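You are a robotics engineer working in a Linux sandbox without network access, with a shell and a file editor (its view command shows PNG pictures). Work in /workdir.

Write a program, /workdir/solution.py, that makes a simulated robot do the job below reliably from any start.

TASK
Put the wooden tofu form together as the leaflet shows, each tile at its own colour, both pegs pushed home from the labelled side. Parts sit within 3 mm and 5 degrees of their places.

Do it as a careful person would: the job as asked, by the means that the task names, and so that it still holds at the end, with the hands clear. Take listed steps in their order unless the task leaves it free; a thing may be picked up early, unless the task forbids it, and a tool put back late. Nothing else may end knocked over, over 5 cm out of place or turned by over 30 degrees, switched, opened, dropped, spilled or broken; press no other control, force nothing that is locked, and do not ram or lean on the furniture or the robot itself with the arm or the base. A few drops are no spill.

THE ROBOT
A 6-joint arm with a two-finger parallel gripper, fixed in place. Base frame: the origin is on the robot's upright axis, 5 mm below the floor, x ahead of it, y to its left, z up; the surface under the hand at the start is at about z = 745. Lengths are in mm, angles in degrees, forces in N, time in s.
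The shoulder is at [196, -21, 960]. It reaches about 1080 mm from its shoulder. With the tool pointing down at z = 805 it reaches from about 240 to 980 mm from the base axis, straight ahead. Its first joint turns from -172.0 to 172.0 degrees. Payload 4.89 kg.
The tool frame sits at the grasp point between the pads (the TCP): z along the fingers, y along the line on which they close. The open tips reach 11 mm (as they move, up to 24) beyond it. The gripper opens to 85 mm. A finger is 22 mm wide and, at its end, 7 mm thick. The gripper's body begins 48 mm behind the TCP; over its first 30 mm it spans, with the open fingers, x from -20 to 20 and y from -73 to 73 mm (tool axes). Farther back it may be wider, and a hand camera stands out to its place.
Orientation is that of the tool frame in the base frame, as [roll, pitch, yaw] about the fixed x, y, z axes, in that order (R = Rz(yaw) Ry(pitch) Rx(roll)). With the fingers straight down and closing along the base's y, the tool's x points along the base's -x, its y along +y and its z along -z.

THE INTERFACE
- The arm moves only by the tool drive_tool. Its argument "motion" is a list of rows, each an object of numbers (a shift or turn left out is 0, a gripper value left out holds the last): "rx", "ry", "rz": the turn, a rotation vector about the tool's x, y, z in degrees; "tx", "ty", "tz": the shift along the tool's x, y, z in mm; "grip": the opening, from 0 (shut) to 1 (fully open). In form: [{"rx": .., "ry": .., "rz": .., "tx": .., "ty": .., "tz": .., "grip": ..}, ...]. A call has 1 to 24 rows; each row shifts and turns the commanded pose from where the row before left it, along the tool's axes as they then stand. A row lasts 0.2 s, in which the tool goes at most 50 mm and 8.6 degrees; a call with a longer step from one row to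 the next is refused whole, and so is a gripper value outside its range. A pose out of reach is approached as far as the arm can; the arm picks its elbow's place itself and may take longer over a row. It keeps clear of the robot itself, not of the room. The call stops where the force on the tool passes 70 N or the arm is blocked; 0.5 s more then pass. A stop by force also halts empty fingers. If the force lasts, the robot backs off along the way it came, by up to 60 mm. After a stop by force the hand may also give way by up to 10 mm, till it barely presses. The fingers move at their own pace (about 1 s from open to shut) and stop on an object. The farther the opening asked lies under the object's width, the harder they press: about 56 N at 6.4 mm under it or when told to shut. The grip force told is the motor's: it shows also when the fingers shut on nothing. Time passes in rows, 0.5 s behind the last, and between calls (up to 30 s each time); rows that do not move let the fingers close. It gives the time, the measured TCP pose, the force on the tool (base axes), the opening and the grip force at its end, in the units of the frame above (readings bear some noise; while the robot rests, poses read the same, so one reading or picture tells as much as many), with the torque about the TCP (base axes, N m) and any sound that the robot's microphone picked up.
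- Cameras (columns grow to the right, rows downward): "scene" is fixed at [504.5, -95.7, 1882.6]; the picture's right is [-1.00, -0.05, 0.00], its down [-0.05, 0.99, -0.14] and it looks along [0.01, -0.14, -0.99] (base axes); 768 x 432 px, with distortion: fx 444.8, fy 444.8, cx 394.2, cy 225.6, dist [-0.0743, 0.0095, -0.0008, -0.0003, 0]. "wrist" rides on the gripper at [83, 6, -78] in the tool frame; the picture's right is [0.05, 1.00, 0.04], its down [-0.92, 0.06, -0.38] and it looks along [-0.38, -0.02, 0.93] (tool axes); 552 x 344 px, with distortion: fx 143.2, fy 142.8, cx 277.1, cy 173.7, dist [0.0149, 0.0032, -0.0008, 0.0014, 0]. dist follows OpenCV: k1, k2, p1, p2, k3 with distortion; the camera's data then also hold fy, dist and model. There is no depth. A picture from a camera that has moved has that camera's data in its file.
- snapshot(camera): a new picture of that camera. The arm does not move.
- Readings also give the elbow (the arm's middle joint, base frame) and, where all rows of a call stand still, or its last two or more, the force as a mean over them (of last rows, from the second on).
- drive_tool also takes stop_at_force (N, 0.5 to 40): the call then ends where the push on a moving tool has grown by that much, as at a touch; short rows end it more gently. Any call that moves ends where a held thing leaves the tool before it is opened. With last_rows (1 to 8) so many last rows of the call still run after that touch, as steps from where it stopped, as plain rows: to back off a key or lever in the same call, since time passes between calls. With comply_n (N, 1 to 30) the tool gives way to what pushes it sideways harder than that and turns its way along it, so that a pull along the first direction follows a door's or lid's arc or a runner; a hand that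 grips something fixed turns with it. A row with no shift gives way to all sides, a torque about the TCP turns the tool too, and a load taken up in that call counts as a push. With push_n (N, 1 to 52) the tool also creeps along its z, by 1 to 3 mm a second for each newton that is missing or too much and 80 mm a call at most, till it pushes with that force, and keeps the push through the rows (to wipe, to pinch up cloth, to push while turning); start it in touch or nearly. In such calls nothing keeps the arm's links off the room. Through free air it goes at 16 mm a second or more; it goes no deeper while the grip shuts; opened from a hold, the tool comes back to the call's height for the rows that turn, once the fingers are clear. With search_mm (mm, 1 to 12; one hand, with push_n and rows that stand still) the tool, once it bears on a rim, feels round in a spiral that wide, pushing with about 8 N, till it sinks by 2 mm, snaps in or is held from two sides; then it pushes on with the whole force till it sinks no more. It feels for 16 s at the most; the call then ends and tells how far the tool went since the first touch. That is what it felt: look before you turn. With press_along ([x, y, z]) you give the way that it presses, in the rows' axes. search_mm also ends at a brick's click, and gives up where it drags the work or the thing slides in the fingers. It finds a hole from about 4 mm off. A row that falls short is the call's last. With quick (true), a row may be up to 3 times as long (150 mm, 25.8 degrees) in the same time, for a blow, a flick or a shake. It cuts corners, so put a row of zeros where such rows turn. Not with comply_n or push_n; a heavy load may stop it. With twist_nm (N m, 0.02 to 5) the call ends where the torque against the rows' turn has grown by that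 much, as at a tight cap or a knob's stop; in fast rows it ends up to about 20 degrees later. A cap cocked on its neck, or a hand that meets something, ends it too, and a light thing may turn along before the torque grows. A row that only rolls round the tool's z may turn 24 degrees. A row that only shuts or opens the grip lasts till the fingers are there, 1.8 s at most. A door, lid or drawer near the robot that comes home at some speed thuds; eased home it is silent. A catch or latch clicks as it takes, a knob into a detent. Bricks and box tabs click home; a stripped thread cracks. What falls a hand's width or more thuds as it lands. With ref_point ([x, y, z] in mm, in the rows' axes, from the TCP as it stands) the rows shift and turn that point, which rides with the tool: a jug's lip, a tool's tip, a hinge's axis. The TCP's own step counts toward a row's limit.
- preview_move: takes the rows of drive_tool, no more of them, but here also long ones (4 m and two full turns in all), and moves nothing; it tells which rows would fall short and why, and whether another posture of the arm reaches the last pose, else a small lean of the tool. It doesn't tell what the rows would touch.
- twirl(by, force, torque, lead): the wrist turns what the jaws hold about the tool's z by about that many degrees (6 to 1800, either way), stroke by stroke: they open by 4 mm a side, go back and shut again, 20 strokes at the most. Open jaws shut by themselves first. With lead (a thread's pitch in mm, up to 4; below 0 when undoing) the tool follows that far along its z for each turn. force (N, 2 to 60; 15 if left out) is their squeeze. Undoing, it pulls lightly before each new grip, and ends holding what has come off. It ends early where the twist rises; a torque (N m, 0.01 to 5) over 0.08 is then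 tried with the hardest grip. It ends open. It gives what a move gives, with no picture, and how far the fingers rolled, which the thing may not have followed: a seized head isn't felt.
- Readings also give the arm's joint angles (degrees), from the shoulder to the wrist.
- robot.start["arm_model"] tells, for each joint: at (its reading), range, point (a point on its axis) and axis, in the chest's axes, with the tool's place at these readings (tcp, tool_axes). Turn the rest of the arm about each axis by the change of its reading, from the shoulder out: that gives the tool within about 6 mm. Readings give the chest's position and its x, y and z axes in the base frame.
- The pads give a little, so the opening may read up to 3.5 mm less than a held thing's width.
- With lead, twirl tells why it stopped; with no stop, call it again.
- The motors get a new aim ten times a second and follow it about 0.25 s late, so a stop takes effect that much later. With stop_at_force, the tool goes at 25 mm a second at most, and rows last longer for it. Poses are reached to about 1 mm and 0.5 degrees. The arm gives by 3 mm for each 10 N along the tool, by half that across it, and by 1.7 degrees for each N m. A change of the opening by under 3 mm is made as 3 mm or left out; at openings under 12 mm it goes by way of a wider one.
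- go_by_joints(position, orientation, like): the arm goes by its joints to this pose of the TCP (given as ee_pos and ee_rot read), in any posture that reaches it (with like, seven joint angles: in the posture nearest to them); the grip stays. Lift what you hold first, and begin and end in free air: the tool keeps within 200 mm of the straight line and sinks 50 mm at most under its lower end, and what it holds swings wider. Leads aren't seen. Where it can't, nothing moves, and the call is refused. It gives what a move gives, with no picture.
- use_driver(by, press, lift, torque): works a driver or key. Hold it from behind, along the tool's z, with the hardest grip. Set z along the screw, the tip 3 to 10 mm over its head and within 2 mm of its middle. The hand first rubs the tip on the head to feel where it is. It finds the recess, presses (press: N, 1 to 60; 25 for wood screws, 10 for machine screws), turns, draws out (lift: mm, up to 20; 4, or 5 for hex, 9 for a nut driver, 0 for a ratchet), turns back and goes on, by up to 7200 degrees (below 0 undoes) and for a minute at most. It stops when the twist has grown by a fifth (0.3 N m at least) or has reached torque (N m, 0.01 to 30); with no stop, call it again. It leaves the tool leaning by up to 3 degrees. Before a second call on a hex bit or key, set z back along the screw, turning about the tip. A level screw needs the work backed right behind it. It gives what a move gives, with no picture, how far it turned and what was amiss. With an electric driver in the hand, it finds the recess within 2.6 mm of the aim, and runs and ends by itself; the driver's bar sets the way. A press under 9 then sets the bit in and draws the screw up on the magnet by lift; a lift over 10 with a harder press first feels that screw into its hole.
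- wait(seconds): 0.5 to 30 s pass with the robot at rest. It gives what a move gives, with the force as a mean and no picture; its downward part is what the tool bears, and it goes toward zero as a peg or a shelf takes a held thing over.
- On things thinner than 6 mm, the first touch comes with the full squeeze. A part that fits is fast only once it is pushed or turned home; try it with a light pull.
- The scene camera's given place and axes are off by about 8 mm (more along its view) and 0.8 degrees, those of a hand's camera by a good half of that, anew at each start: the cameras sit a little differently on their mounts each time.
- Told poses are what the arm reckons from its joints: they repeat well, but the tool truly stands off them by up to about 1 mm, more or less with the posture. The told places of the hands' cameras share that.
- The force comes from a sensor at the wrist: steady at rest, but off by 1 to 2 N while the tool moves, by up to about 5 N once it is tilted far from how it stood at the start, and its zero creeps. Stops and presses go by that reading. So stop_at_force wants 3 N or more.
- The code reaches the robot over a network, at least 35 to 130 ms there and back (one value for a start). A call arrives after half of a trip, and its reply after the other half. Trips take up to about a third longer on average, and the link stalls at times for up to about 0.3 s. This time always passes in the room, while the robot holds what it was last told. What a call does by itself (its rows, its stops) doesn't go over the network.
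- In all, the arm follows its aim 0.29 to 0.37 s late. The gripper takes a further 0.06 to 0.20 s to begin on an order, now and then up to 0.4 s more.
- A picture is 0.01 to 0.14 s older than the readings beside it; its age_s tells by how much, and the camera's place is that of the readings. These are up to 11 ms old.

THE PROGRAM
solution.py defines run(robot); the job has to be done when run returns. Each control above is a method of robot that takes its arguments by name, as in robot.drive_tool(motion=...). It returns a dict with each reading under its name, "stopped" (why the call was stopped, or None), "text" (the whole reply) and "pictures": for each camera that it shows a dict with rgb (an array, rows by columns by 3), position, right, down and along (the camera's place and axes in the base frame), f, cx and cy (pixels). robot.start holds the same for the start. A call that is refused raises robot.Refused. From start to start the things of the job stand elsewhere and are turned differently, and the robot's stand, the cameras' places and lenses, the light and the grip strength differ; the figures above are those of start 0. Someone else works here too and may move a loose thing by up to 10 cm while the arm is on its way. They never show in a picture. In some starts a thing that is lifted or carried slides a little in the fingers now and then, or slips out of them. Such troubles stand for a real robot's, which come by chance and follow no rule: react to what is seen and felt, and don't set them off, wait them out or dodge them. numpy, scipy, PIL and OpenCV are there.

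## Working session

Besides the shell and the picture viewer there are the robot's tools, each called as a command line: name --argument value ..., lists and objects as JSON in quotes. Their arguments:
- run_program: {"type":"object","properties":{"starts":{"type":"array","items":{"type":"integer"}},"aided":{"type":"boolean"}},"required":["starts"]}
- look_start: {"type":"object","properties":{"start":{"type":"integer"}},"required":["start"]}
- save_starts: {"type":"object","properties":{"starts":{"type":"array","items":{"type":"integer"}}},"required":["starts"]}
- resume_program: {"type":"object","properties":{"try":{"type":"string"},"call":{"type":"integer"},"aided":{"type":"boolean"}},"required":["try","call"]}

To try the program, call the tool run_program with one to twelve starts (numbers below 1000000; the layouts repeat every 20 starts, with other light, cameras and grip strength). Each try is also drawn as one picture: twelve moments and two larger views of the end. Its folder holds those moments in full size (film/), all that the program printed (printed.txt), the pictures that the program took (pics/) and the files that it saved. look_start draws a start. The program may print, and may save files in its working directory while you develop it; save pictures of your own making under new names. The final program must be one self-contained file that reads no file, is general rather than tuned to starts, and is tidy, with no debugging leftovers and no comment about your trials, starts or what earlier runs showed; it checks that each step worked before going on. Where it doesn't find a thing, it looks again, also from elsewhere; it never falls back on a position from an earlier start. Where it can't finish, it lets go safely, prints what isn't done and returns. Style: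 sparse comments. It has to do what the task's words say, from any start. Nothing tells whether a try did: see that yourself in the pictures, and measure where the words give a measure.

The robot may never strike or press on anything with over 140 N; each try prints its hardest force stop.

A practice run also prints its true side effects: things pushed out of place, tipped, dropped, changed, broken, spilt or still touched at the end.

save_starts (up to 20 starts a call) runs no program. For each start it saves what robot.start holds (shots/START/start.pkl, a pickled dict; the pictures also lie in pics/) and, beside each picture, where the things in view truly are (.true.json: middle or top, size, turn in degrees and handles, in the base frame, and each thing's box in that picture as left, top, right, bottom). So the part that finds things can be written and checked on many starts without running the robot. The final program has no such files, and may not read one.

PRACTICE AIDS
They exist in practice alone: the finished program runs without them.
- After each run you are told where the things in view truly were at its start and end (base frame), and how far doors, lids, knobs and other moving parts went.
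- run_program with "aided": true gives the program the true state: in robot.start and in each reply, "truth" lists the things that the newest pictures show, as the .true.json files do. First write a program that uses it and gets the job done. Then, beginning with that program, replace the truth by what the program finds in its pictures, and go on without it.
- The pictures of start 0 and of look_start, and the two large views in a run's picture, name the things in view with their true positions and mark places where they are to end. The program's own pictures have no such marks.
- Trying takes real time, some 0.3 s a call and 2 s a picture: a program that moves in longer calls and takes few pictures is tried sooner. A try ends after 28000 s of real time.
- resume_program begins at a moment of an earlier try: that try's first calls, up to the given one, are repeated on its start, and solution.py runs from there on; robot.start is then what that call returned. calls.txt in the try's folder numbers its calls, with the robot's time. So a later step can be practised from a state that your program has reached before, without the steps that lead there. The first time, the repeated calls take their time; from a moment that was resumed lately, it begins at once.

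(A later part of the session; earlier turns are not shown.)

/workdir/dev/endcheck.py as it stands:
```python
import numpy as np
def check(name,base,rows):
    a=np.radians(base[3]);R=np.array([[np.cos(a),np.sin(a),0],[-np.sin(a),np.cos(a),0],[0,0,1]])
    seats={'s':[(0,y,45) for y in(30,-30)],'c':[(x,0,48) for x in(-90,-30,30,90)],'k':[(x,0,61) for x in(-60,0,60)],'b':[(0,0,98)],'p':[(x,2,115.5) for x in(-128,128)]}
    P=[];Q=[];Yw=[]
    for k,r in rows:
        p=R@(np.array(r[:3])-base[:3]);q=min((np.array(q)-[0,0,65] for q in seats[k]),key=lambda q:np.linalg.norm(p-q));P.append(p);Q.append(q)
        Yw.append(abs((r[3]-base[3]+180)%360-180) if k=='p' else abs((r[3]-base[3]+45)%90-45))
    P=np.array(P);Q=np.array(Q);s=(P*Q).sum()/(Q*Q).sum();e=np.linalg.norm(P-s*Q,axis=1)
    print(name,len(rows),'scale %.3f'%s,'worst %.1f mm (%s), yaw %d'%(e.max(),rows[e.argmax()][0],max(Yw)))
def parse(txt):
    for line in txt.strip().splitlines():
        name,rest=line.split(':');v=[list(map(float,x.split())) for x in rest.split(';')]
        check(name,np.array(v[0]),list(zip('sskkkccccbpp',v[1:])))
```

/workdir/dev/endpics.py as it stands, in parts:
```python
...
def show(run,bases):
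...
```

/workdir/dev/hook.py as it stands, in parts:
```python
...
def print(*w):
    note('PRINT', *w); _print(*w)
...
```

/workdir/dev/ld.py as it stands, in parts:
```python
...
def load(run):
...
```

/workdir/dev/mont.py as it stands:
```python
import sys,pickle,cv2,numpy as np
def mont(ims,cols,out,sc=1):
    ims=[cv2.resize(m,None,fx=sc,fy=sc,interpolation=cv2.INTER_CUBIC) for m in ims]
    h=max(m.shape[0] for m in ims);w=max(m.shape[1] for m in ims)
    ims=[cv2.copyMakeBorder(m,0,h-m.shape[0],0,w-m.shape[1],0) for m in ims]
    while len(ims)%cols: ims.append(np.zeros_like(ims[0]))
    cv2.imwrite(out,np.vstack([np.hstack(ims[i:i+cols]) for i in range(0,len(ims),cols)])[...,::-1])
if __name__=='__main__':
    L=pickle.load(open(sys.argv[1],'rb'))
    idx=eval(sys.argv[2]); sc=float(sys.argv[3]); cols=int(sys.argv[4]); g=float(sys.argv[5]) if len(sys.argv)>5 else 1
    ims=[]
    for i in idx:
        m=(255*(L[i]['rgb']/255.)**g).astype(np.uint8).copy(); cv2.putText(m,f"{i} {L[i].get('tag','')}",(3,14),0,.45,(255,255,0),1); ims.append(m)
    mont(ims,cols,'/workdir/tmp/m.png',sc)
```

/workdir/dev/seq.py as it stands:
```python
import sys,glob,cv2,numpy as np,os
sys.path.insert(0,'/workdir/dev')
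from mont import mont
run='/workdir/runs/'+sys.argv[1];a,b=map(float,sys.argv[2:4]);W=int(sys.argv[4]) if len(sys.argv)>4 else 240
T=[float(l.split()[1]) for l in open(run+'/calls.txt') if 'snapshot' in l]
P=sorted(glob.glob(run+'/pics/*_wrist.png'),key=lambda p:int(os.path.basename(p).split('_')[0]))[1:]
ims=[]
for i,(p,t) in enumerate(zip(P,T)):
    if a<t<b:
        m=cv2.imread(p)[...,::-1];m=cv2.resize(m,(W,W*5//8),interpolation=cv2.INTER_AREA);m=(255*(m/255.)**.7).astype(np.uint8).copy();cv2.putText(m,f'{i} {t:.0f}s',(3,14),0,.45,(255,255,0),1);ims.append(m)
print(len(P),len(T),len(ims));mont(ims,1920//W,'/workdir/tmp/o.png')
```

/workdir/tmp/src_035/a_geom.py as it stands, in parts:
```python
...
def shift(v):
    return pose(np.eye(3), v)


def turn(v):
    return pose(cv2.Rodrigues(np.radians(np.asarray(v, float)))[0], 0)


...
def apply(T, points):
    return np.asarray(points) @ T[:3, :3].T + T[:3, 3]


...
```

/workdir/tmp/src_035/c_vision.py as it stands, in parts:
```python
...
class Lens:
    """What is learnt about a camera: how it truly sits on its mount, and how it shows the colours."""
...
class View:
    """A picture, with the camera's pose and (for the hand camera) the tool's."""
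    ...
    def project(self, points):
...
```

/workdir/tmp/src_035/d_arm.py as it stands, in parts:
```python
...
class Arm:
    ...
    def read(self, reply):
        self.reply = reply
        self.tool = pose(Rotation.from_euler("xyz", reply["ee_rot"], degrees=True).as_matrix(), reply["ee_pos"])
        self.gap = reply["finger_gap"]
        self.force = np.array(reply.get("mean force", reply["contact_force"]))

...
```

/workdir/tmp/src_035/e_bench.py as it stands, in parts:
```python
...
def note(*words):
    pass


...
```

run_program --starts '[310,311,312,313,314,315,316,317,318,319]'

```text
start 310: the program ran to its end; ended at 1270 s after 797 calls; force stops 0; side effects: none; picture: runs/036_start310/film.png
truly, at the start (base frame, mm): mould base middle [666.0, -329.0, 815.0], turned -134.0 degrees; mould side middle [931.0, -127.0, 780.0], turned 46.0 degrees; mould side middle [892.0, -63.0, 780.0], turned 44.0 degrees; green pattern tile middle [241.0, -486.0, 752.0], turned 6.0 degrees; press block middle [705.0, -477.0, 776.0], turned 98.0 degrees; yellow pattern tile middle [436.0, -295.0, 752.0], turned -82.0 degrees; press block middle [414.0, -524.0, 785.0], turned -168.0 degrees; red pattern tile middle [309.0, -416.0, 752.0], turned 60.0 degrees; press block middle [345.0, -616.0, 785.0], turned -32.0 degrees; cross board middle [546.0, -544.0, 777.0], turned 50.0 degrees; cross board middle [509.0, -514.0, 777.0], turned 50.0 degrees; cross board middle [425.0, -658.0, 777.0], turned 49.0 degrees; cross board middle [414.0, -629.0, 777.0], turned -129.0 degrees; press bar middle [840.0, -30.0, 762.0], turned 45.0 degrees; locking peg middle [767.0, 75.0, 755.0], turned 19.0 degrees; locking peg middle [683.0, -9.0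, 755.0], turned -88.0 degrees
truly, at the end (base frame, mm): mould base middle [666.0, -329.0, 815.0], turned -134.0 degrees; mould side middle [642.0, -307.0, 793.0], turned 46.0 degrees; mould side middle [688.0, -351.0, 793.0], turned 46.0 degrees; press block middle [710.0, -283.0, 810.0], turned 46.0 degrees; press block middle [622.0, -375.0, 810.0], turned -44.0 degrees; press block middle [665.0, -329.0, 810.0], turned -134.0 degrees; cross board middle [643.0, -352.0, 796.0], turned -44.0 degrees; cross board middle [688.0, -306.0, 796.0], turned -44.0 degrees; cross board middle [598.0, -398.0, 796.0], turned -44.0 degrees; cross board middle [732.0, -260.0, 796.0], turned 136.0 degrees; press bar middle [666.0, -328.0, 850.0], turned 46.0 degrees; locking peg middle [762.0, -232.0, 868.0], turned -134.0 degrees; locking peg middle [572.0, -429.0, 868.0], turned -134.0 degrees; mould leaflet middle [872.0, -560.0, 878.0], turned -133.0 degrees; mould bar board middle [866.0, -64.0, 756.0], turned -134.0 degrees; mould tile board middle [420.0, -537.0, 756.0], turned -130.0 degrees
yellow tile: it is no longer where it was
The tofu form is put together.

start 311: the program ran to its end; ended at 1331 s after 761 calls; force stops 0; side effects: none; picture: runs/036_start311/film.png
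truly, at the start (base frame, mm): mould base middle [576.0, -410.0, 794.0], turned -51.0 degrees; mould side middle [857.0, -224.0, 763.0], turned 41.0 degrees; mould side middle [825.0, -187.0, 763.0], turned 41.0 degrees; green pattern tile middle [192.0, -570.0, 749.0], turned -50.0 degrees; press block middle [756.0, -389.0, 759.0], turned -157.0 degrees; yellow pattern tile middle [343.0, -415.0, 747.0], turned -67.0 degrees; press block middle [356.0, -523.0, 767.0], turned -78.0 degrees; red pattern tile middle [247.0, -484.0, 747.0], turned 121.0 degrees; press block middle [245.0, -593.0, 767.0], turned 68.0 degrees; cross board middle [436.0, -600.0, 760.0], turned 36.0 degrees; cross board middle [413.0, -547.0, 760.0], turned 48.0 degrees; cross board middle [310.0, -684.0, 760.0], turned 47.0 degrees; cross board middle [293.0, -618.0, 760.0], turned 47.0 degrees; press bar middle [801.0, -143.0, 747.0], turned 44.0 degrees; locking peg middle [854.0, 68.0, 740.0], turned -107.0 degrees; locking peg middle [686.0, -47.0, 740.0], turned -122.0 degrees
truly, at the end (base frame, mm): mould base middle [583.0, -402.0, 794.0], turned -52.0 degrees; mould side middle [606.0, -384.0, 775.0], turned -52.0 degrees; mould side middle [560.0, -420.0, 775.0], turned 128.0 degrees; press block middle [546.0, -357.0, 790.0], turned 129.0 degrees; press block middle [583.0, -402.0, 790.0], turned -141.0 degrees; press block middle [619.0, -448.0, 790.0], turned -52.0 degrees; cross board middle [528.0, -334.0, 778.0], turned -142.0 degrees; cross board middle [637.0, -471.0, 778.0], turned -141.0 degrees; cross board middle [600.0, -425.0, 778.0], turned -142.0 degrees; cross board middle [564.0, -379.0, 778.0], turned 38.0 degrees; press bar middle [583.0, -402.0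, 826.0], turned -51.0 degrees; locking peg middle [506.0, -304.0, 843.0], turned -51.0 degrees; locking peg middle [661.0, -498.0, 843.0], turned -52.0 degrees; mould bar board middle [803.0, -162.0, 741.0], turned -139.0 degrees; mould leaflet middle [809.0, -680.0, 864.0], turned -138.0 degrees; mould tile board middle [327.0, -564.0, 741.0], turned -144.0 degrees
The tofu form is put together.

start 312: the program ran to its end; ended at 1275 s after 770 calls; force stops 0; side effects: none; picture: runs/036_start312/film.png
truly, at the start (base frame, mm): mould base middle [652.0, -271.0, 796.0], turned 134.0 degrees; mould side middle [949.0, -16.0, 764.0], turned 58.0 degrees; mould side middle [907.0, 11.0, 764.0], turned 58.0 degrees; green pattern tile middle [221.0, -459.0, 747.0], turned -130.0 degrees; press block middle [590.0, -508.0, 760.0], turned -22.0 degrees; yellow pattern tile middle [389.0, -269.0, 737.0], turned 13.0 degrees; press block middle [367.0, -459.0, 768.0], turned -134.0 degrees; red pattern tile middle [285.0, -354.0, 737.0], turned 129.0 degrees; press block middle [306.0, -521.0, 768.0], turned -169.0 degrees; cross board middle [498.0, -491.0, 761.0], turned 39.0 degrees; cross board middle [451.0, -454.0, 761.0], turned 45.0 degrees; cross board middle [390.0, -579.0, 761.0], turned 39.0 degrees; cross board middle [361.0, -544.0, 761.0], turned 39.0 degrees; press bar middle [880.0, 66.0, 747.0], turned -120.0 degrees; locking peg middle [870.0, 150.0, 748.0], turned 57.0 degrees; locking peg middle [787.0, 29.0, 748.0], turned -60.0 degrees
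truly, at the end (base frame, mm): mould base middle [647.0, -276.0, 796.0], turned 136.0 degrees; mould side middle [668.0, -254.0, 776.0], turned -45.0 degrees; mould side middle [626.0, -297.0, 776.0], turned -45.0 degrees; press block middle [691.0, -317.0, 792.0], turned 136.0 degrees; press block middle [606.0, -234.0, 792.0], turned 45.0 degrees; press block middle [648.0, -276.0, 792.0], turned 136.0 degrees; cross board middle [711.0, -338.0, 779.0], turned 46.0 degrees; cross board middle [669.0, -297.0, 779.0], turned 46.0 degrees; cross board middle [626.0, -255.0, 779.0], turned 46.0 degrees; cross board middle [584.0, -213.0, 779.0], turned 45.0 degrees; press bar middle [647.0, -276.0, 828.0], turned 136.0 degrees; locking peg middle [556.0, -187.0, 845.0], turned 134.0 degrees; locking peg middle [737.0, -366.0, 846.0], turned 136.0 degrees; mould leaflet middle [822.0, -570.0, 864.0], turned -149.0 degrees; mould bar board middle [878.0, 29.0, 741.0], turned -122.0 degrees
The tofu form is put together.

start 313: the program ran to its end; ended at 1174 s after 719 calls; force stops 0; side effects: none; picture: runs/036_start313/film.png
truly, at the start (base frame, mm): mould base middle [647.0, -356.0, 801.0], turned -57.0 degrees; mould side middle [922.0, -118.0, 767.0], turned 42.0 degrees; mould side middle [875.0, -99.0, 767.0], turned 33.0 degrees; green pattern tile middle [198.0, -520.0, 739.0], turned -32.0 degrees; press block middle [452.0, -459.0, 771.0], turned 171.0 degrees; yellow pattern tile middle [380.0, -368.0, 744.0], turned -8.0 degrees; press block middle [398.0, -569.0, 771.0], turned 54.0 degrees; red pattern tile middle [312.0, -432.0, 748.0], turned 23.0 degrees; press block middle [353.0, -626.0, 771.0], turned 60.0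 degrees; cross board middle [519.0, -546.0, 764.0], turned 61.0 degrees; cross board middle [478.0, -523.0, 764.0], turned 61.0 degrees; cross board middle [435.0, -680.0, 764.0], turned 73.0 degrees; cross board middle [404.0, -666.0, 764.0], turned 67.0 degrees; press bar middle [840.0, -43.0, 749.0], turned 34.0 degrees; locking peg middle [845.0, 56.0, 751.0], turned -30.0 degrees; locking peg middle [721.0, -58.0, 751.0], turned -116.0 degrees
truly, at the end (base frame, mm): mould base middle [648.0, -356.0, 801.0], turned -57.0 degrees; mould side middle [674.0, -339.0, 780.0], turned -57.0 degrees; mould side middle [622.0, -374.0, 780.0], turned -57.0 degrees; press block middle [614.0, -304.0, 797.0], turned 33.0 degrees; press block middle [648.0, -357.0, 797.0], turned -57.0 degrees; press block middle [682.0, -410.0, 797.0], turned -57.0 degrees; cross board middle [631.0, -330.0, 783.0], turned -147.0 degrees; cross board middle [666.0, -383.0, 783.0], turned -147.0 degrees; cross board middle [596.0, -278.0, 783.0], turned -147.0 degrees; cross board middle [700.0, -435.0, 783.0], turned -147.0 degrees; press bar middle [648.0, -357.0, 835.0], turned -57.0 degrees; locking peg middle [576.0, -243.0, 854.0], turned -57.0 degrees; locking peg middle [723.0, -468.0, 854.0], turned -57.0 degrees; mould bar board middle [862.0, -52.0, 743.0], turned -138.0 degrees; mould leaflet middle [830.0, -618.0, 865.0], turned -131.0 degrees
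The tofu form is put together.

start 314: the program ran to its end; ended at 1170 s after 764 calls; force stops 0; side effects: none; picture: runs/036_start314/film.png
truly, at the start (base frame, mm): mould base middle [508.0, -253.0, 815.0], turned -32.0 degrees; mould side middle [724.0, -94.0, 782.0], turned 44.0 degrees; mould side middle [688.0, -57.0, 782.0], turned 44.0 degrees; green pattern tile middle [116.0, -557.0, 767.0], turned 6.0 degrees; press block middle [253.0, -268.0, 778.0], turned 133.0 degrees; yellow pattern tile middle [326.0, -317.0, 755.0], turned 107.0 degrees; press block middle [233.0, -481.0, 786.0], turned 137.0 degrees; red pattern tile middle [180.0, -413.0, 768.0], turned -56.0 degrees; press block middle [199.0, -578.0, 786.0], turned -87.0 degrees; cross board middle [377.0, -461.0, 779.0], turned 66.0 degrees; cross board middle [312.0, -443.0, 779.0], turned 62.0 degrees; cross board middle [316.0, -579.0, 779.0], turned 79.0 degrees; cross board middle [277.0, -559.0, 779.0], turned 64.0 degrees; press bar middle [655.0, -6.0, 765.0], turned 37.0 degrees; locking peg middle [669.0, 133.0, 766.0], turned 3.0 degrees; locking peg middle [563.0, 1.0, 766.0], turned -39.0 degrees
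truly, at the end (base frame, mm): mould base middle [509.0, -251.0, 815.0], turned -32.0 degrees; mould side middle [492.0, -277.0, 795.0], turned 148.0 degrees; mould side middle [525.0, -225.0, 795.0], turned 148.0 degrees; press block middle [457.0, -217.0, 811.0], turned -123.0 degrees; press block middle [562.0, -284.0, 811.0], turned -122.0 degrees; press block middle [509.0, -251.0, 811.0], turned 58.0 degrees; cross board middle [431.0, -201.0, 798.0], turned 58.0 degrees; cross board middle [483.0, -235.0, 798.0], turned -122.0 degrees; cross board middle [535.0, -268.0, 798.0], turned -122.0 degrees; cross board middle [587.0, -301.0, 798.0], turned -122.0 degrees; press bar middle [509.0, -251.0, 849.0], turned 148.0 degrees; locking peg middle [621.0, -320.0, 867.0], turned -32.0 degrees; locking peg middle [399.0, -179.0, 867.0], turned -32.0 degrees; mould tile board middle [258.0, -486.0, 759.0], turned -114.0 degrees; mould leaflet middle [743.0, -506.0, 881.0], turned -123.0 degrees; mould bar board middle [663.0, -31.0, 759.0], turned -136.0 degrees
press block: it is no longer where it was
The tofu form is put together.

start 315: the program ran to its end; ended at 1306 s after 827 calls; force stops 0; side effects: none; picture: runs/036_start315/film.png
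truly, at the start (base frame, mm): mould base middle [594.0, -158.0, 812.0], turned 125.0 degrees; mould side middle [439.0, -452.0, 781.0], turned 48.0 degrees; mould side middle [403.0, -420.0, 781.0], turned 48.0 degrees; green pattern tile middle [150.0, -407.0, 755.0], turned 143.0 degrees; press block middle [176.0, -523.0, 777.0], turned 149.0 degrees; yellow pattern tile middle [383.0, -252.0, 762.0], turned 112.0 degrees; press block middle [760.0, 131.0, 784.0], turned 62.0 degrees; red pattern tile middle [253.0, -306.0, 755.0], turned 136.0 degrees; press block middle [703.0, 28.0, 784.0], turned 133.0 degrees; cross board middle [867.0, 92.0, 778.0], turned 58.0 degrees; cross board middle [831.0, 115.0, 778.0], turned 58.0 degrees; cross board middle [795.0, -22.0, 778.0], turned 58.0 degrees; cross board middle [758.0, 1.0, 778.0], turned 58.0 degrees; press bar middle [369.0, -378.0, 764.0], turned 53.0 degrees; locking peg middle [728.0, 239.0, 766.0], turned -85.0 degrees; locking peg middle [561.0, 80.0, 758.0], turned 33.0 degrees
truly, at the end (base frame, mm): mould base middle [592.0, -159.0, 812.0], turned 124.0 degrees; mould side middle [567.0, -175.0, 792.0], turned -57.0 degrees; mould side middle [616.0, -143.0, 792.0], turned -56.0 degrees; press block middle [624.0, -206.0, 808.0], turned -56.0 degrees; press block middle [559.0, -110.0, 808.0], turned -146.0 degrees; press block middle [592.0, -159.0, 808.0], turned -56.0 degrees; cross board middle [575.0, -135.0, 795.0], turned 34.0 degrees; cross board middle [639.0, -231.0, 795.0], turned 34.0 degrees; cross board middle [607.0, -183.0, 795.0], turned 34.0 degrees; cross board middle [543.0, -86.0, 795.0], turned 34.0 degrees; press bar middle [592.0, -159.0, 843.0], turned -56.0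 degrees; locking peg middle [658.0, -263.0, 860.0], turned 124.0 degrees; locking peg middle [522.0, -57.0, 860.0], turned 124.0 degrees; mould leaflet middle [873.0, -405.0, 882.0], turned -112.0 degrees; mould tile board middle [754.0, 84.0, 759.0], turned -122.0 degrees
The tofu form is put together.

start 316: the program ran to its end; ended at 1256 s after 763 calls; force stops 0; side effects: none; picture: runs/036_start316/film.png
truly, at the start (base frame, mm): mould base middle [666.0, -260.0, 807.0], turned -117.0 degrees; mould side middle [948.0, -48.0, 775.0], turned 54.0 degrees; mould side middle [908.0, -18.0, 775.0], turned 54.0 degrees; green pattern tile middle [254.0, -467.0, 748.0], turned 96.0 degrees; press block middle [300.0, -384.0, 771.0], turned 150.0 degrees; yellow pattern tile middle [409.0, -305.0, 759.0], turned 143.0 degrees; press block middle [442.0, -451.0, 779.0], turned -53.0 degrees; red pattern tile middle [360.0, -422.0, 764.0], turned -122.0 degrees; press block middle [365.0, -503.0, 779.0], turned -35.0 degrees; cross board middle [545.0, -457.0, 772.0], turned 58.0 degrees; cross board middle [508.0, -433.0, 772.0], turned 85.0 degrees; cross board middle [472.0, -574.0, 772.0], turned 58.0 degrees; cross board middle [430.0, -564.0, 772.0], turned 48.0 degrees; press bar middle [851.0, 31.0, 758.0], turned 44.0 degrees; locking peg middle [834.0, 74.0, 759.0], turned -77.0 degrees; locking peg middle [631.0, -110.0, 751.0], turned 173.0 degrees
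truly, at the end (base frame, mm): mould base middle [668.0, -260.0, 807.0], turned -118.0 degrees; mould side middle [642.0, -246.0, 787.0], turned -119.0 degrees; mould side middle [694.0, -274.0, 787.0], turned -119.0 degrees; press block middle [696.0, -208.0, 803.0], turned -119.0 degrees; press block middle [640.0, -313.0, 802.0], turned 62.0 degrees; press block middle [668.0, -260.0, 802.0], turned 62.0 degrees; cross board middle [654.0, -286.0, 790.0], turned -28.0 degrees; cross board middle [682.0, -234.0, 790.0], turned 152.0 degrees; cross board middle [711.0, -182.0, 790.0], turned -28.0 degrees; cross board middle [626.0, -338.0, 790.0], turned -28.0 degrees; press bar middle [668.0, -260.0, 839.0], turned -119.0 degrees; locking peg middle [609.0, -372.0, 856.0], turned -118.0 degrees; locking peg middle [730.0, -150.0, 856.0], turned -118.0 degrees; mould bar board middle [881.0, 2.0, 752.0], turned -126.0 degrees; mould leaflet middle [890.0, -531.0, 875.0], turned -126.0 degrees
The tofu form is put together.

start 317: the program ran to its end; ended at 1274 s after 826 calls; force stops 0; side effects: none; picture: runs/036_start317/film.png
truly, at the start (base frame, mm): mould base middle [544.0, -325.0, 802.0], turned -149.0 degrees; mould side middle [832.0, -116.0, 769.0], turned 44.0 degrees; mould side middle [797.0, -80.0, 769.0], turned 44.0 degrees; green pattern tile middle [84.0, -449.0, 742.0], turned -149.0 degrees; press block middle [443.0, -218.0, 765.0], turned 94.0 degrees; yellow pattern tile middle [283.0, -340.0, 750.0], turned 165.0 degrees; press block middle [291.0, -478.0, 773.0], turned 60.0 degrees; red pattern tile middle [230.0, -434.0, 758.0], turned -146.0 degrees; press block middle [183.0, -538.0, 773.0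], turned -113.0 degrees; cross board middle [387.0, -544.0, 766.0], turned 34.0 degrees; cross board middle [362.0, -506.0, 766.0], turned 34.0 degrees; cross board middle [269.0, -622.0, 766.0], turned 34.0 degrees; cross board middle [244.0, -584.0, 766.0], turned 34.0 degrees; press bar middle [747.0, -31.0, 752.0], turned -130.0 degrees; locking peg middle [758.0, 74.0, 753.0], turned 171.0 degrees; locking peg middle [584.0, -66.0, 751.0], turned 34.0 degrees
truly, at the end (base frame, mm): mould base middle [548.0, -331.0, 802.0], turned -149.0 degrees; mould side middle [563.0, -357.0, 781.0], turned 31.0 degrees; mould side middle [532.0, -305.0, 781.0], turned 31.0 degrees; press block middle [600.0, -301.0, 797.0], turned 30.0 degrees; press block middle [495.0, -362.0, 797.0], turned -59.0 degrees; press block middle [547.0, -331.0, 797.0], turned 120.0 degrees; cross board middle [573.0, -316.0, 784.0], turned -59.0 degrees; cross board middle [626.0, -285.0, 784.0], turned -60.0 degrees; cross board middle [521.0, -346.0, 784.0], turned -60.0 degrees; cross board middle [469.0, -377.0, 784.0], turned -59.0 degrees; press bar middle [548.0, -331.0, 834.0], turned -149.0 degrees; locking peg middle [437.0, -399.0, 852.0], turned -149.0 degrees; locking peg middle [660.0, -267.0, 852.0], turned -150.0 degrees; mould leaflet middle [756.0, -591.0, 869.0], turned -131.0 degrees; mould bar board middle [773.0, -55.0, 746.0], turned -136.0 degrees; mould tile board middle [275.0, -503.0, 746.0], turned -146.0 degrees
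yellow tile: it is no longer where it was
locking peg: it is no longer where it was
The tofu form is put together.

start 318: the program ran to its end; ended at 1274 s after 769 calls; force stops 0; side effects: none; picture: runs/036_start318/film.png
truly, at the start (base frame, mm): mould base middle [653.0, -23.0, 811.0], turned -26.0 degrees; mould side middle [850.0, 175.0, 777.0], turned 59.0 degrees; mould side middle [803.0, 203.0, 777.0], turned 59.0 degrees; green pattern tile middle [289.0, -382.0, 760.0], turned -137.0 degrees; press block middle [469.0, -74.0, 772.0], turned -145.0 degrees; yellow pattern tile middle [419.0, -199.0, 765.0], turned -28.0 degrees; press block middle [424.0, -305.0, 781.0], turned 131.0 degrees; red pattern tile middle [375.0, -248.0, 763.0], turned 59.0 degrees; press block middle [404.0, -393.0, 781.0], turned 142.0 degrees; cross board middle [572.0, -314.0, 773.0], turned 58.0 degrees; cross board middle [532.0, -305.0, 773.0], turned 65.0 degrees; cross board middle [507.0, -435.0, 773.0], turned 58.0 degrees; cross board middle [450.0, -416.0, 773.0], turned 58.0 degrees; press bar middle [747.0, 275.0, 758.0], turned 68.0 degrees; locking peg middle [673.0, 346.0, 751.0], turned 170.0 degrees; locking peg middle [679.0, 253.0, 759.0], turned -39.0 degrees
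truly, at the end (base frame, mm): mould base middle [653.0, -23.0, 811.0], turned -26.0 degrees; mould side middle [639.0, -52.0, 790.0], turned -26.0 degrees; mould side middle [668.0, 7.0, 790.0], turned -26.0 degrees; press block middle [712.0, -51.0, 807.0], turned 154.0 degrees; press block middle [654.0, -23.0, 807.0], turned 64.0 degrees; press block middle [596.0, 6.0, 807.0], turned 64.0 degrees; cross board middle [683.0, -36.0, 793.0], turned -116.0 degrees; cross board middle [566.0, 20.0, 793.0], turned 64.0 degrees; cross board middle [625.0, -9.0, 793.0], turned 64.0 degrees; cross board middle [741.0, -65.0, 793.0], turned -116.0 degrees; press bar middle [654.0, -23.0, 846.0], turned -26.0 degrees; locking peg middle [778.0, -82.0, 865.0], turned -26.0 degrees; locking peg middle [530.0, 39.0, 865.0], turned -26.0 degrees; mould bar board middle [771.0, 222.0, 752.0], turned -121.0 degrees
press block: it slipped out of the fingers
The tofu form is put together.

start 319: the program ran to its end; ended at 1258 s after 811 calls; force stops 0; side effects: none; picture: runs/036_start319/film.png
truly, at the start (base frame, mm): mould base middle [500.0, -267.0, 811.0], turned 143.0 degrees; mould side middle [815.0, -160.0, 778.0], turned 37.0 degrees; mould side middle [785.0, -119.0, 778.0], turned 37.0 degrees; green pattern tile middle [62.0, -461.0, 751.0], turned -95.0 degrees; press block middle [329.0, -425.0, 782.0], turned 94.0 degrees; yellow pattern tile middle [238.0, -292.0, 751.0], turned 84.0 degrees; press block middle [244.0, -461.0, 782.0], turned -92.0 degrees; red pattern tile middle [225.0, -387.0, 767.0], turned -15.0 degrees; press block middle [172.0, -507.0, 782.0], turned -107.0 degrees; cross board middle [381.0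, -498.0, 775.0], turned 48.0 degrees; cross board middle [357.0, -472.0, 775.0], turned 35.0 degrees; cross board middle [267.0, -590.0, 775.0], turned 35.0 degrees; cross board middle [232.0, -562.0, 775.0], turned -121.0 degrees; press bar middle [771.0, -15.0, 761.0], turned 56.0 degrees; locking peg middle [737.0, 85.0, 754.0], turned -9.0 degrees; locking peg middle [542.0, -64.0, 754.0], turned -35.0 degrees
truly, at the end (base frame, mm): mould base middle [499.0, -267.0, 811.0], turned 143.0 degrees; mould side middle [481.0, -292.0, 790.0], turned -37.0 degrees; mould side middle [518.0, -243.0, 790.0], turned -37.0 degrees; press block middle [498.0, -268.0, 806.0], turned 143.0 degrees; press block middle [450.0, -231.0, 806.0], turned -127.0 degrees; press block middle [548.0, -304.0, 806.0], turned -127.0 degrees; cross board middle [426.0, -213.0, 793.0], turned -127.0 degrees; cross board middle [572.0, -323.0, 793.0], turned 53.0 degrees; cross board middle [474.0, -249.0, 793.0], turned -127.0 degrees; cross board middle [523.0, -286.0, 793.0], turned 53.0 degrees; press bar middle [499.0, -268.0, 844.0], turned -37.0 degrees; locking peg middle [394.0, -191.0, 861.0], turned 143.0 degrees; locking peg middle [602.0, -347.0, 861.0], turned 143.0 degrees; mould leaflet middle [709.0, -588.0, 877.0], turned -130.0 degrees; mould tile board middle [270.0, -470.0, 755.0], turned -145.0 degrees; mould bar board middle [763.0, -91.0, 755.0], turned -143.0 degrees
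The tofu form is put together.
```

```bash
cd /workdir; python3 - <<'E'
exec(open('dev/endcheck.py').read())
parse('''
310:666 -329 815 -134;642 -307 793 46;688 -351 793 46;710 -283 810 46;622 -375 810 -44;665 -329 810 -134;643 -352 796 -44;688 -306 796 -44;598 -398 796 -44;732 -260 796 136;666 -328 850 46;762 -232 868 -134;572 -429 868 -134
311:583 -402 794 -52;606 -384 775 -52;560 -420 775 128;546 -357 790 129;583 -402 790 -141;619 -448 790 -52;528 -334 778 -142;637 -471 778 -141;600 -425 778 -142;564 -379 778 38;583 -402 826 -51;506 -304 843 -51;661 -498 843 -52
312:647 -276 796 136;668 -254 776 -45;626 -297 776 -45;691 -317 792 136;606 -234 792 45;648 -276 792 136;711 -338 779 46;669 -297 779 46;626 -255 779 46;584 -213 779 45;647 -276 828 136;556 -187 845 134;737 -366 846 136
313:648 -356 801 -57;674 -339 780 -57;622 -374 780 -57;614 -304 797 33;648 -357 797 -57;682 -410 797 -57;631 -330 783 -147;666 -383 783 -147;596 -278 783 -147;700 -435 783 -147;648 -357 835 -57;576 -243 854 -57;723 -468 854 -57
314:509 -251 815 -32;492 -277 795 148;525 -225 795 148;457 -217 811 -123;562 -284 811 -122;509 -251 811 58;431 -201 798 58;483 -235 798 -122;535 -268 798 -122;587 -301 798 -122;509 -251 849 148;621 -320 867 -32;399 -179 867 -32
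315:592 -159 812 124;567 -175 792 -57;616 -143 792 -56;624 -206 808 -56;559 -110 808 -146;592 -159 808 -56;575 -135 795 34;639 -231 795 34;607 -183 795 34;543 -86 795 34;592 -159 843 -56;658 -263 860 124;522 -57 860 124
316:668 -260 807 -118;642 -246 787 -119;694 -274 787 -119;696 -208 803 -119;640 -313 802 62;668 -260 802 62;654 -286 790 -28;682 -234 790 152;711 -182 790 -28;626 -338 790 -28;668 -260 839 -119;609 -372 856 -118;730 -150 856 -118
317:548 -331 802 -149;563 -357 781 31;532 -305 781 31;600 -301 797 30;495 -362 797 -59;547 -331 797 120;573 -316 784 -59;626 -285 784 -60;521 -346 784 -60;469 -377 784 -59;548 -331 834 -149;437 -399 852 -149;660 -267 852 -150
318:653 -23 811 -26;639 -52 790 -26;668 7 790 -26;712 -51 807 154;654 -23 807 64;596 6 807 64;683 -36 793 -116;566 20 793 64;625 -9 793 64;741 -65 793 -116;654 -23 846 -26;778 -82 865 -26;530 39 865 -26
319:499 -267 811 143;481 -292 790 -37;518 -243 790 -37;498 -268 806 143;450 -231 806 -127;548 -304 806 -127;426 -213 793 -127;572 -323 793 53;474 -249 793 -127;523 -286 793 53;499 -268 844 -37;394 -191 861 143;602 -347 861 143
''')
exec(open('dev/endpics.py').read())
show('036',{310:(666,-329,815,-134,1.067),311:(576,-410,794,-51,.97),312:(652,-271,796,134,.99),313:(647,-356,801,-57,1.05),314:(508,-253,815,-32,1.03),315:(594,-158,812,125,.965),316:(666,-260,807,-117,.99),317:(544,-325,802,-149,1.01),318:(653,-23,811,-26,1.08),319:(500,-267,811,143,1.015)})
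E
```

```text
310 12 scale 1.068 worst 1.5 mm (c), yaw 0
311 12 scale 0.970 worst 2.3 mm (p), yaw 1
312 12 scale 0.992 worst 3.0 mm (p), yaw 2
313 12 scale 1.049 worst 1.3 mm (c), yaw 0
314 12 scale 1.028 worst 1.3 mm (k), yaw 1
315 12 scale 0.965 worst 1.7 mm (p), yaw 1
316 12 scale 0.987 worst 1.7 mm (p), yaw 1
317 12 scale 1.011 worst 1.6 mm (p), yaw 1
318 12 scale 1.077 worst 1.5 mm (c), yaw 0
319 12 scale 1.015 worst 1.7 mm (k), yaw 0
```

View /workdir/tmp/o.png

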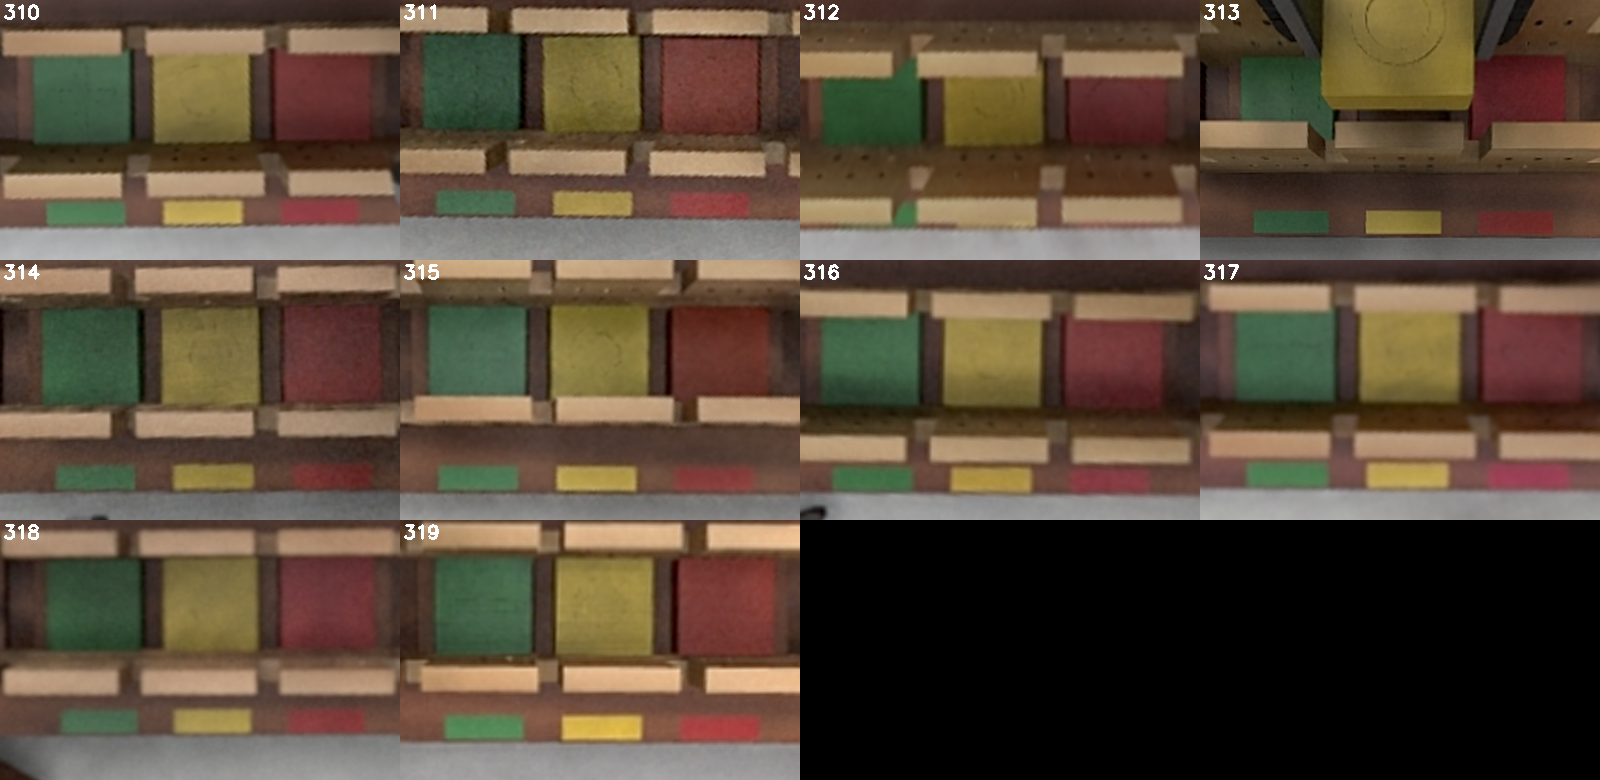

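View /workdir/tmp/m.png

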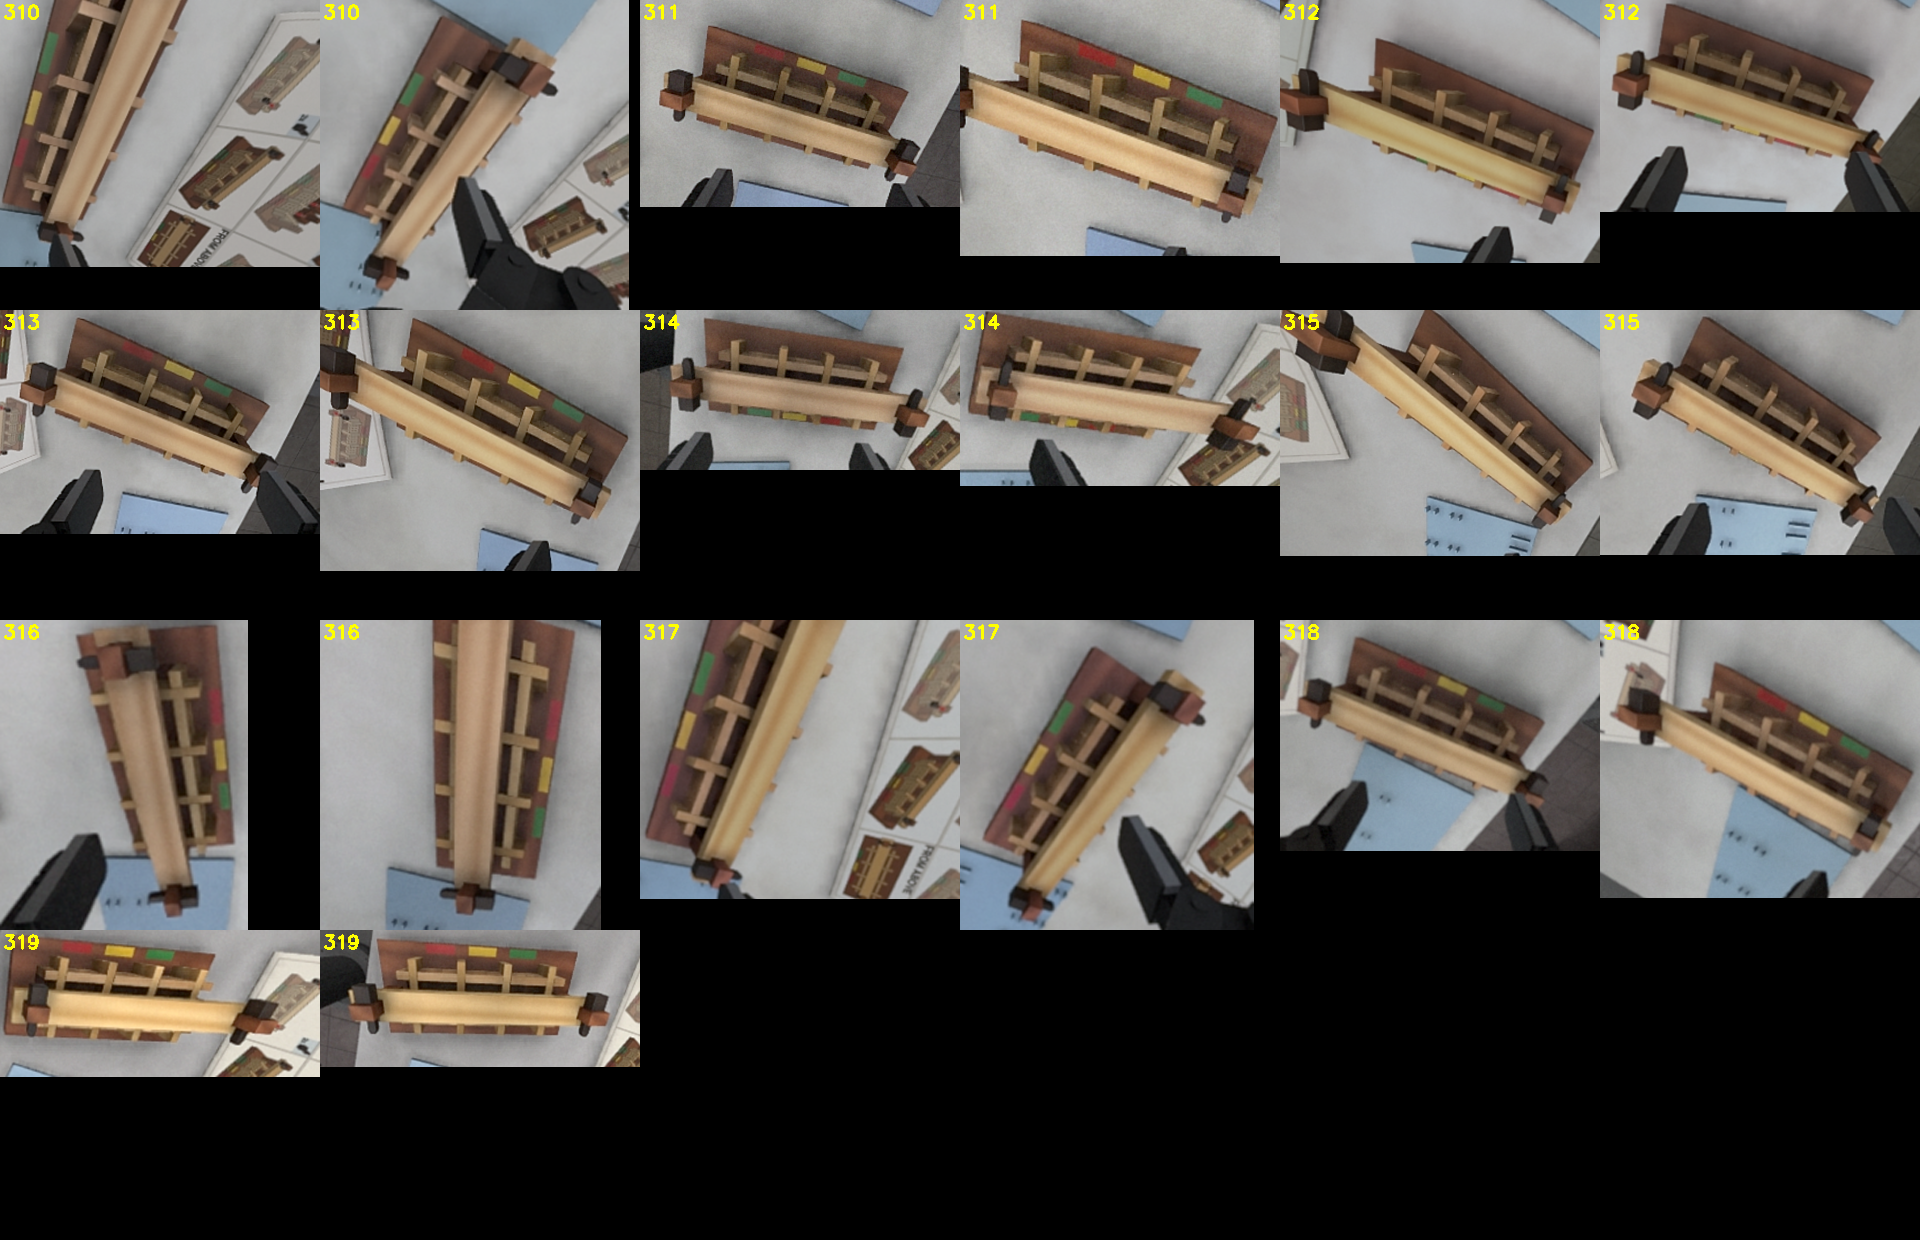

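```bash
cd /workdir && python3 - <<'E'
exec(open('dev/endcheck.py').read())
for y in (135.5,135.6,135.75):
    parse(f'312 at {y}:647 -276 796 {y};668 -254 776 -45;626 -297 776 -45;691 -317 792 136;606 -234 792 45;648 -276 792 136;711 -338 779 46;669 -297 779 46;626 -255 779 46;584 -213 779 45;647 -276 828 136;556 -187 845 134;737 -366 846 136')
print('line through the cross boards', np.degrees(np.arctan2(-213+338,584-711)))
import glob,os,cv2,json
exec(open('dev/ld.py').read().split("if __name__")[0])
P=sorted(glob.glob('runs/036_start312/pics/*_wrist.png'),key=lambda p:int(os.path.basename(p).split('_')[0]))[-4:]
T=shift([647,-276,796-65*.99])@turn(Z*135.5);ims=[]
for p in P:
    v=View(dict(json.load(open(p[:-3]+'json')),rgb=cv2.imread(p)[...,::-1]),Lens())
    x,y=np.clip(v.project(apply(T,np.array([128,0,115])*.99)),50,v.size-50).astype(int)
    ims.append(cv2.resize((255*(v.image[y-50:y+50,x-50:x+50]/255.)**.55).astype(np.uint8),None,fx=4,fy=4,interpolation=cv2.INTER_CUBIC))
mont(ims,4,'tmp/m.png')
E
python3 dev/seq.py 035_start307 170 620 240
```

```text
312 at 135.5 12 scale 0.992 worst 2.0 mm (p), yaw 1
312 at 135.6 12 scale 0.992 worst 2.2 mm (p), yaw 1
312 at 135.75 12 scale 0.992 worst 2.5 mm (p), yaw 1
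line through the cross boards 135.45471886169315
210 210 59
```

View /workdir/tmp/m.png

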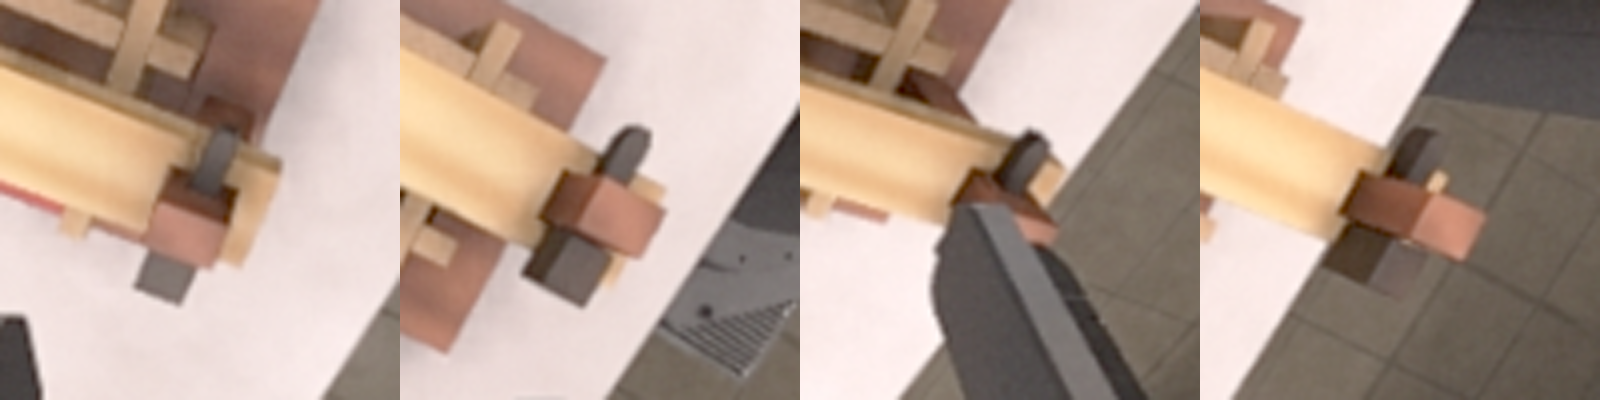

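View /workdir/tmp/o.png

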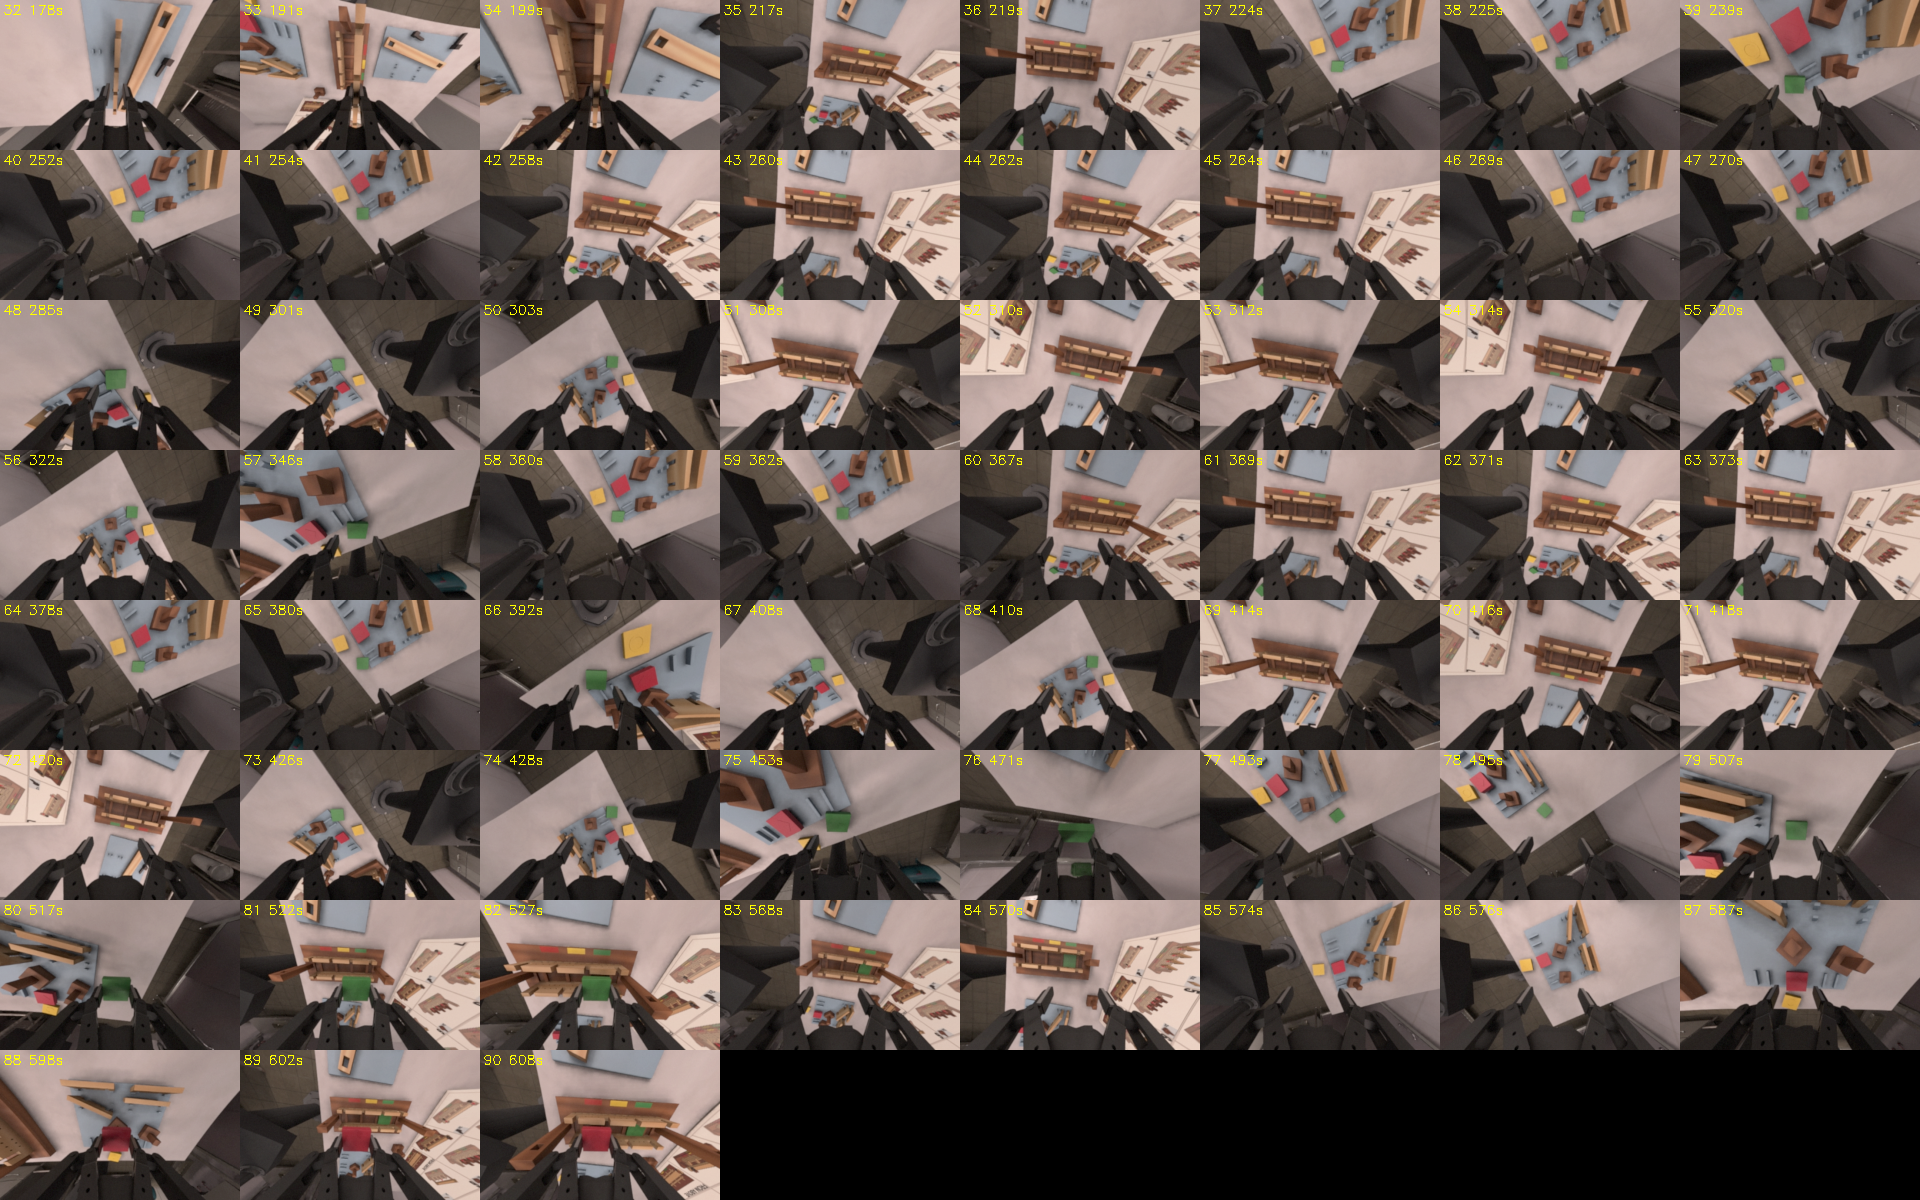

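```bash
cd /workdir && cmp solution.py runs/036_start319/solution.py && cmp solution.py runs/035_start300/solution.py && echo "final file = the one run in all 20 tries"; rm -rf __pycache__; grep -c "note(\|truth\|open(" solution.py
```

```text
final file = the one run in all 20 tries
0
```

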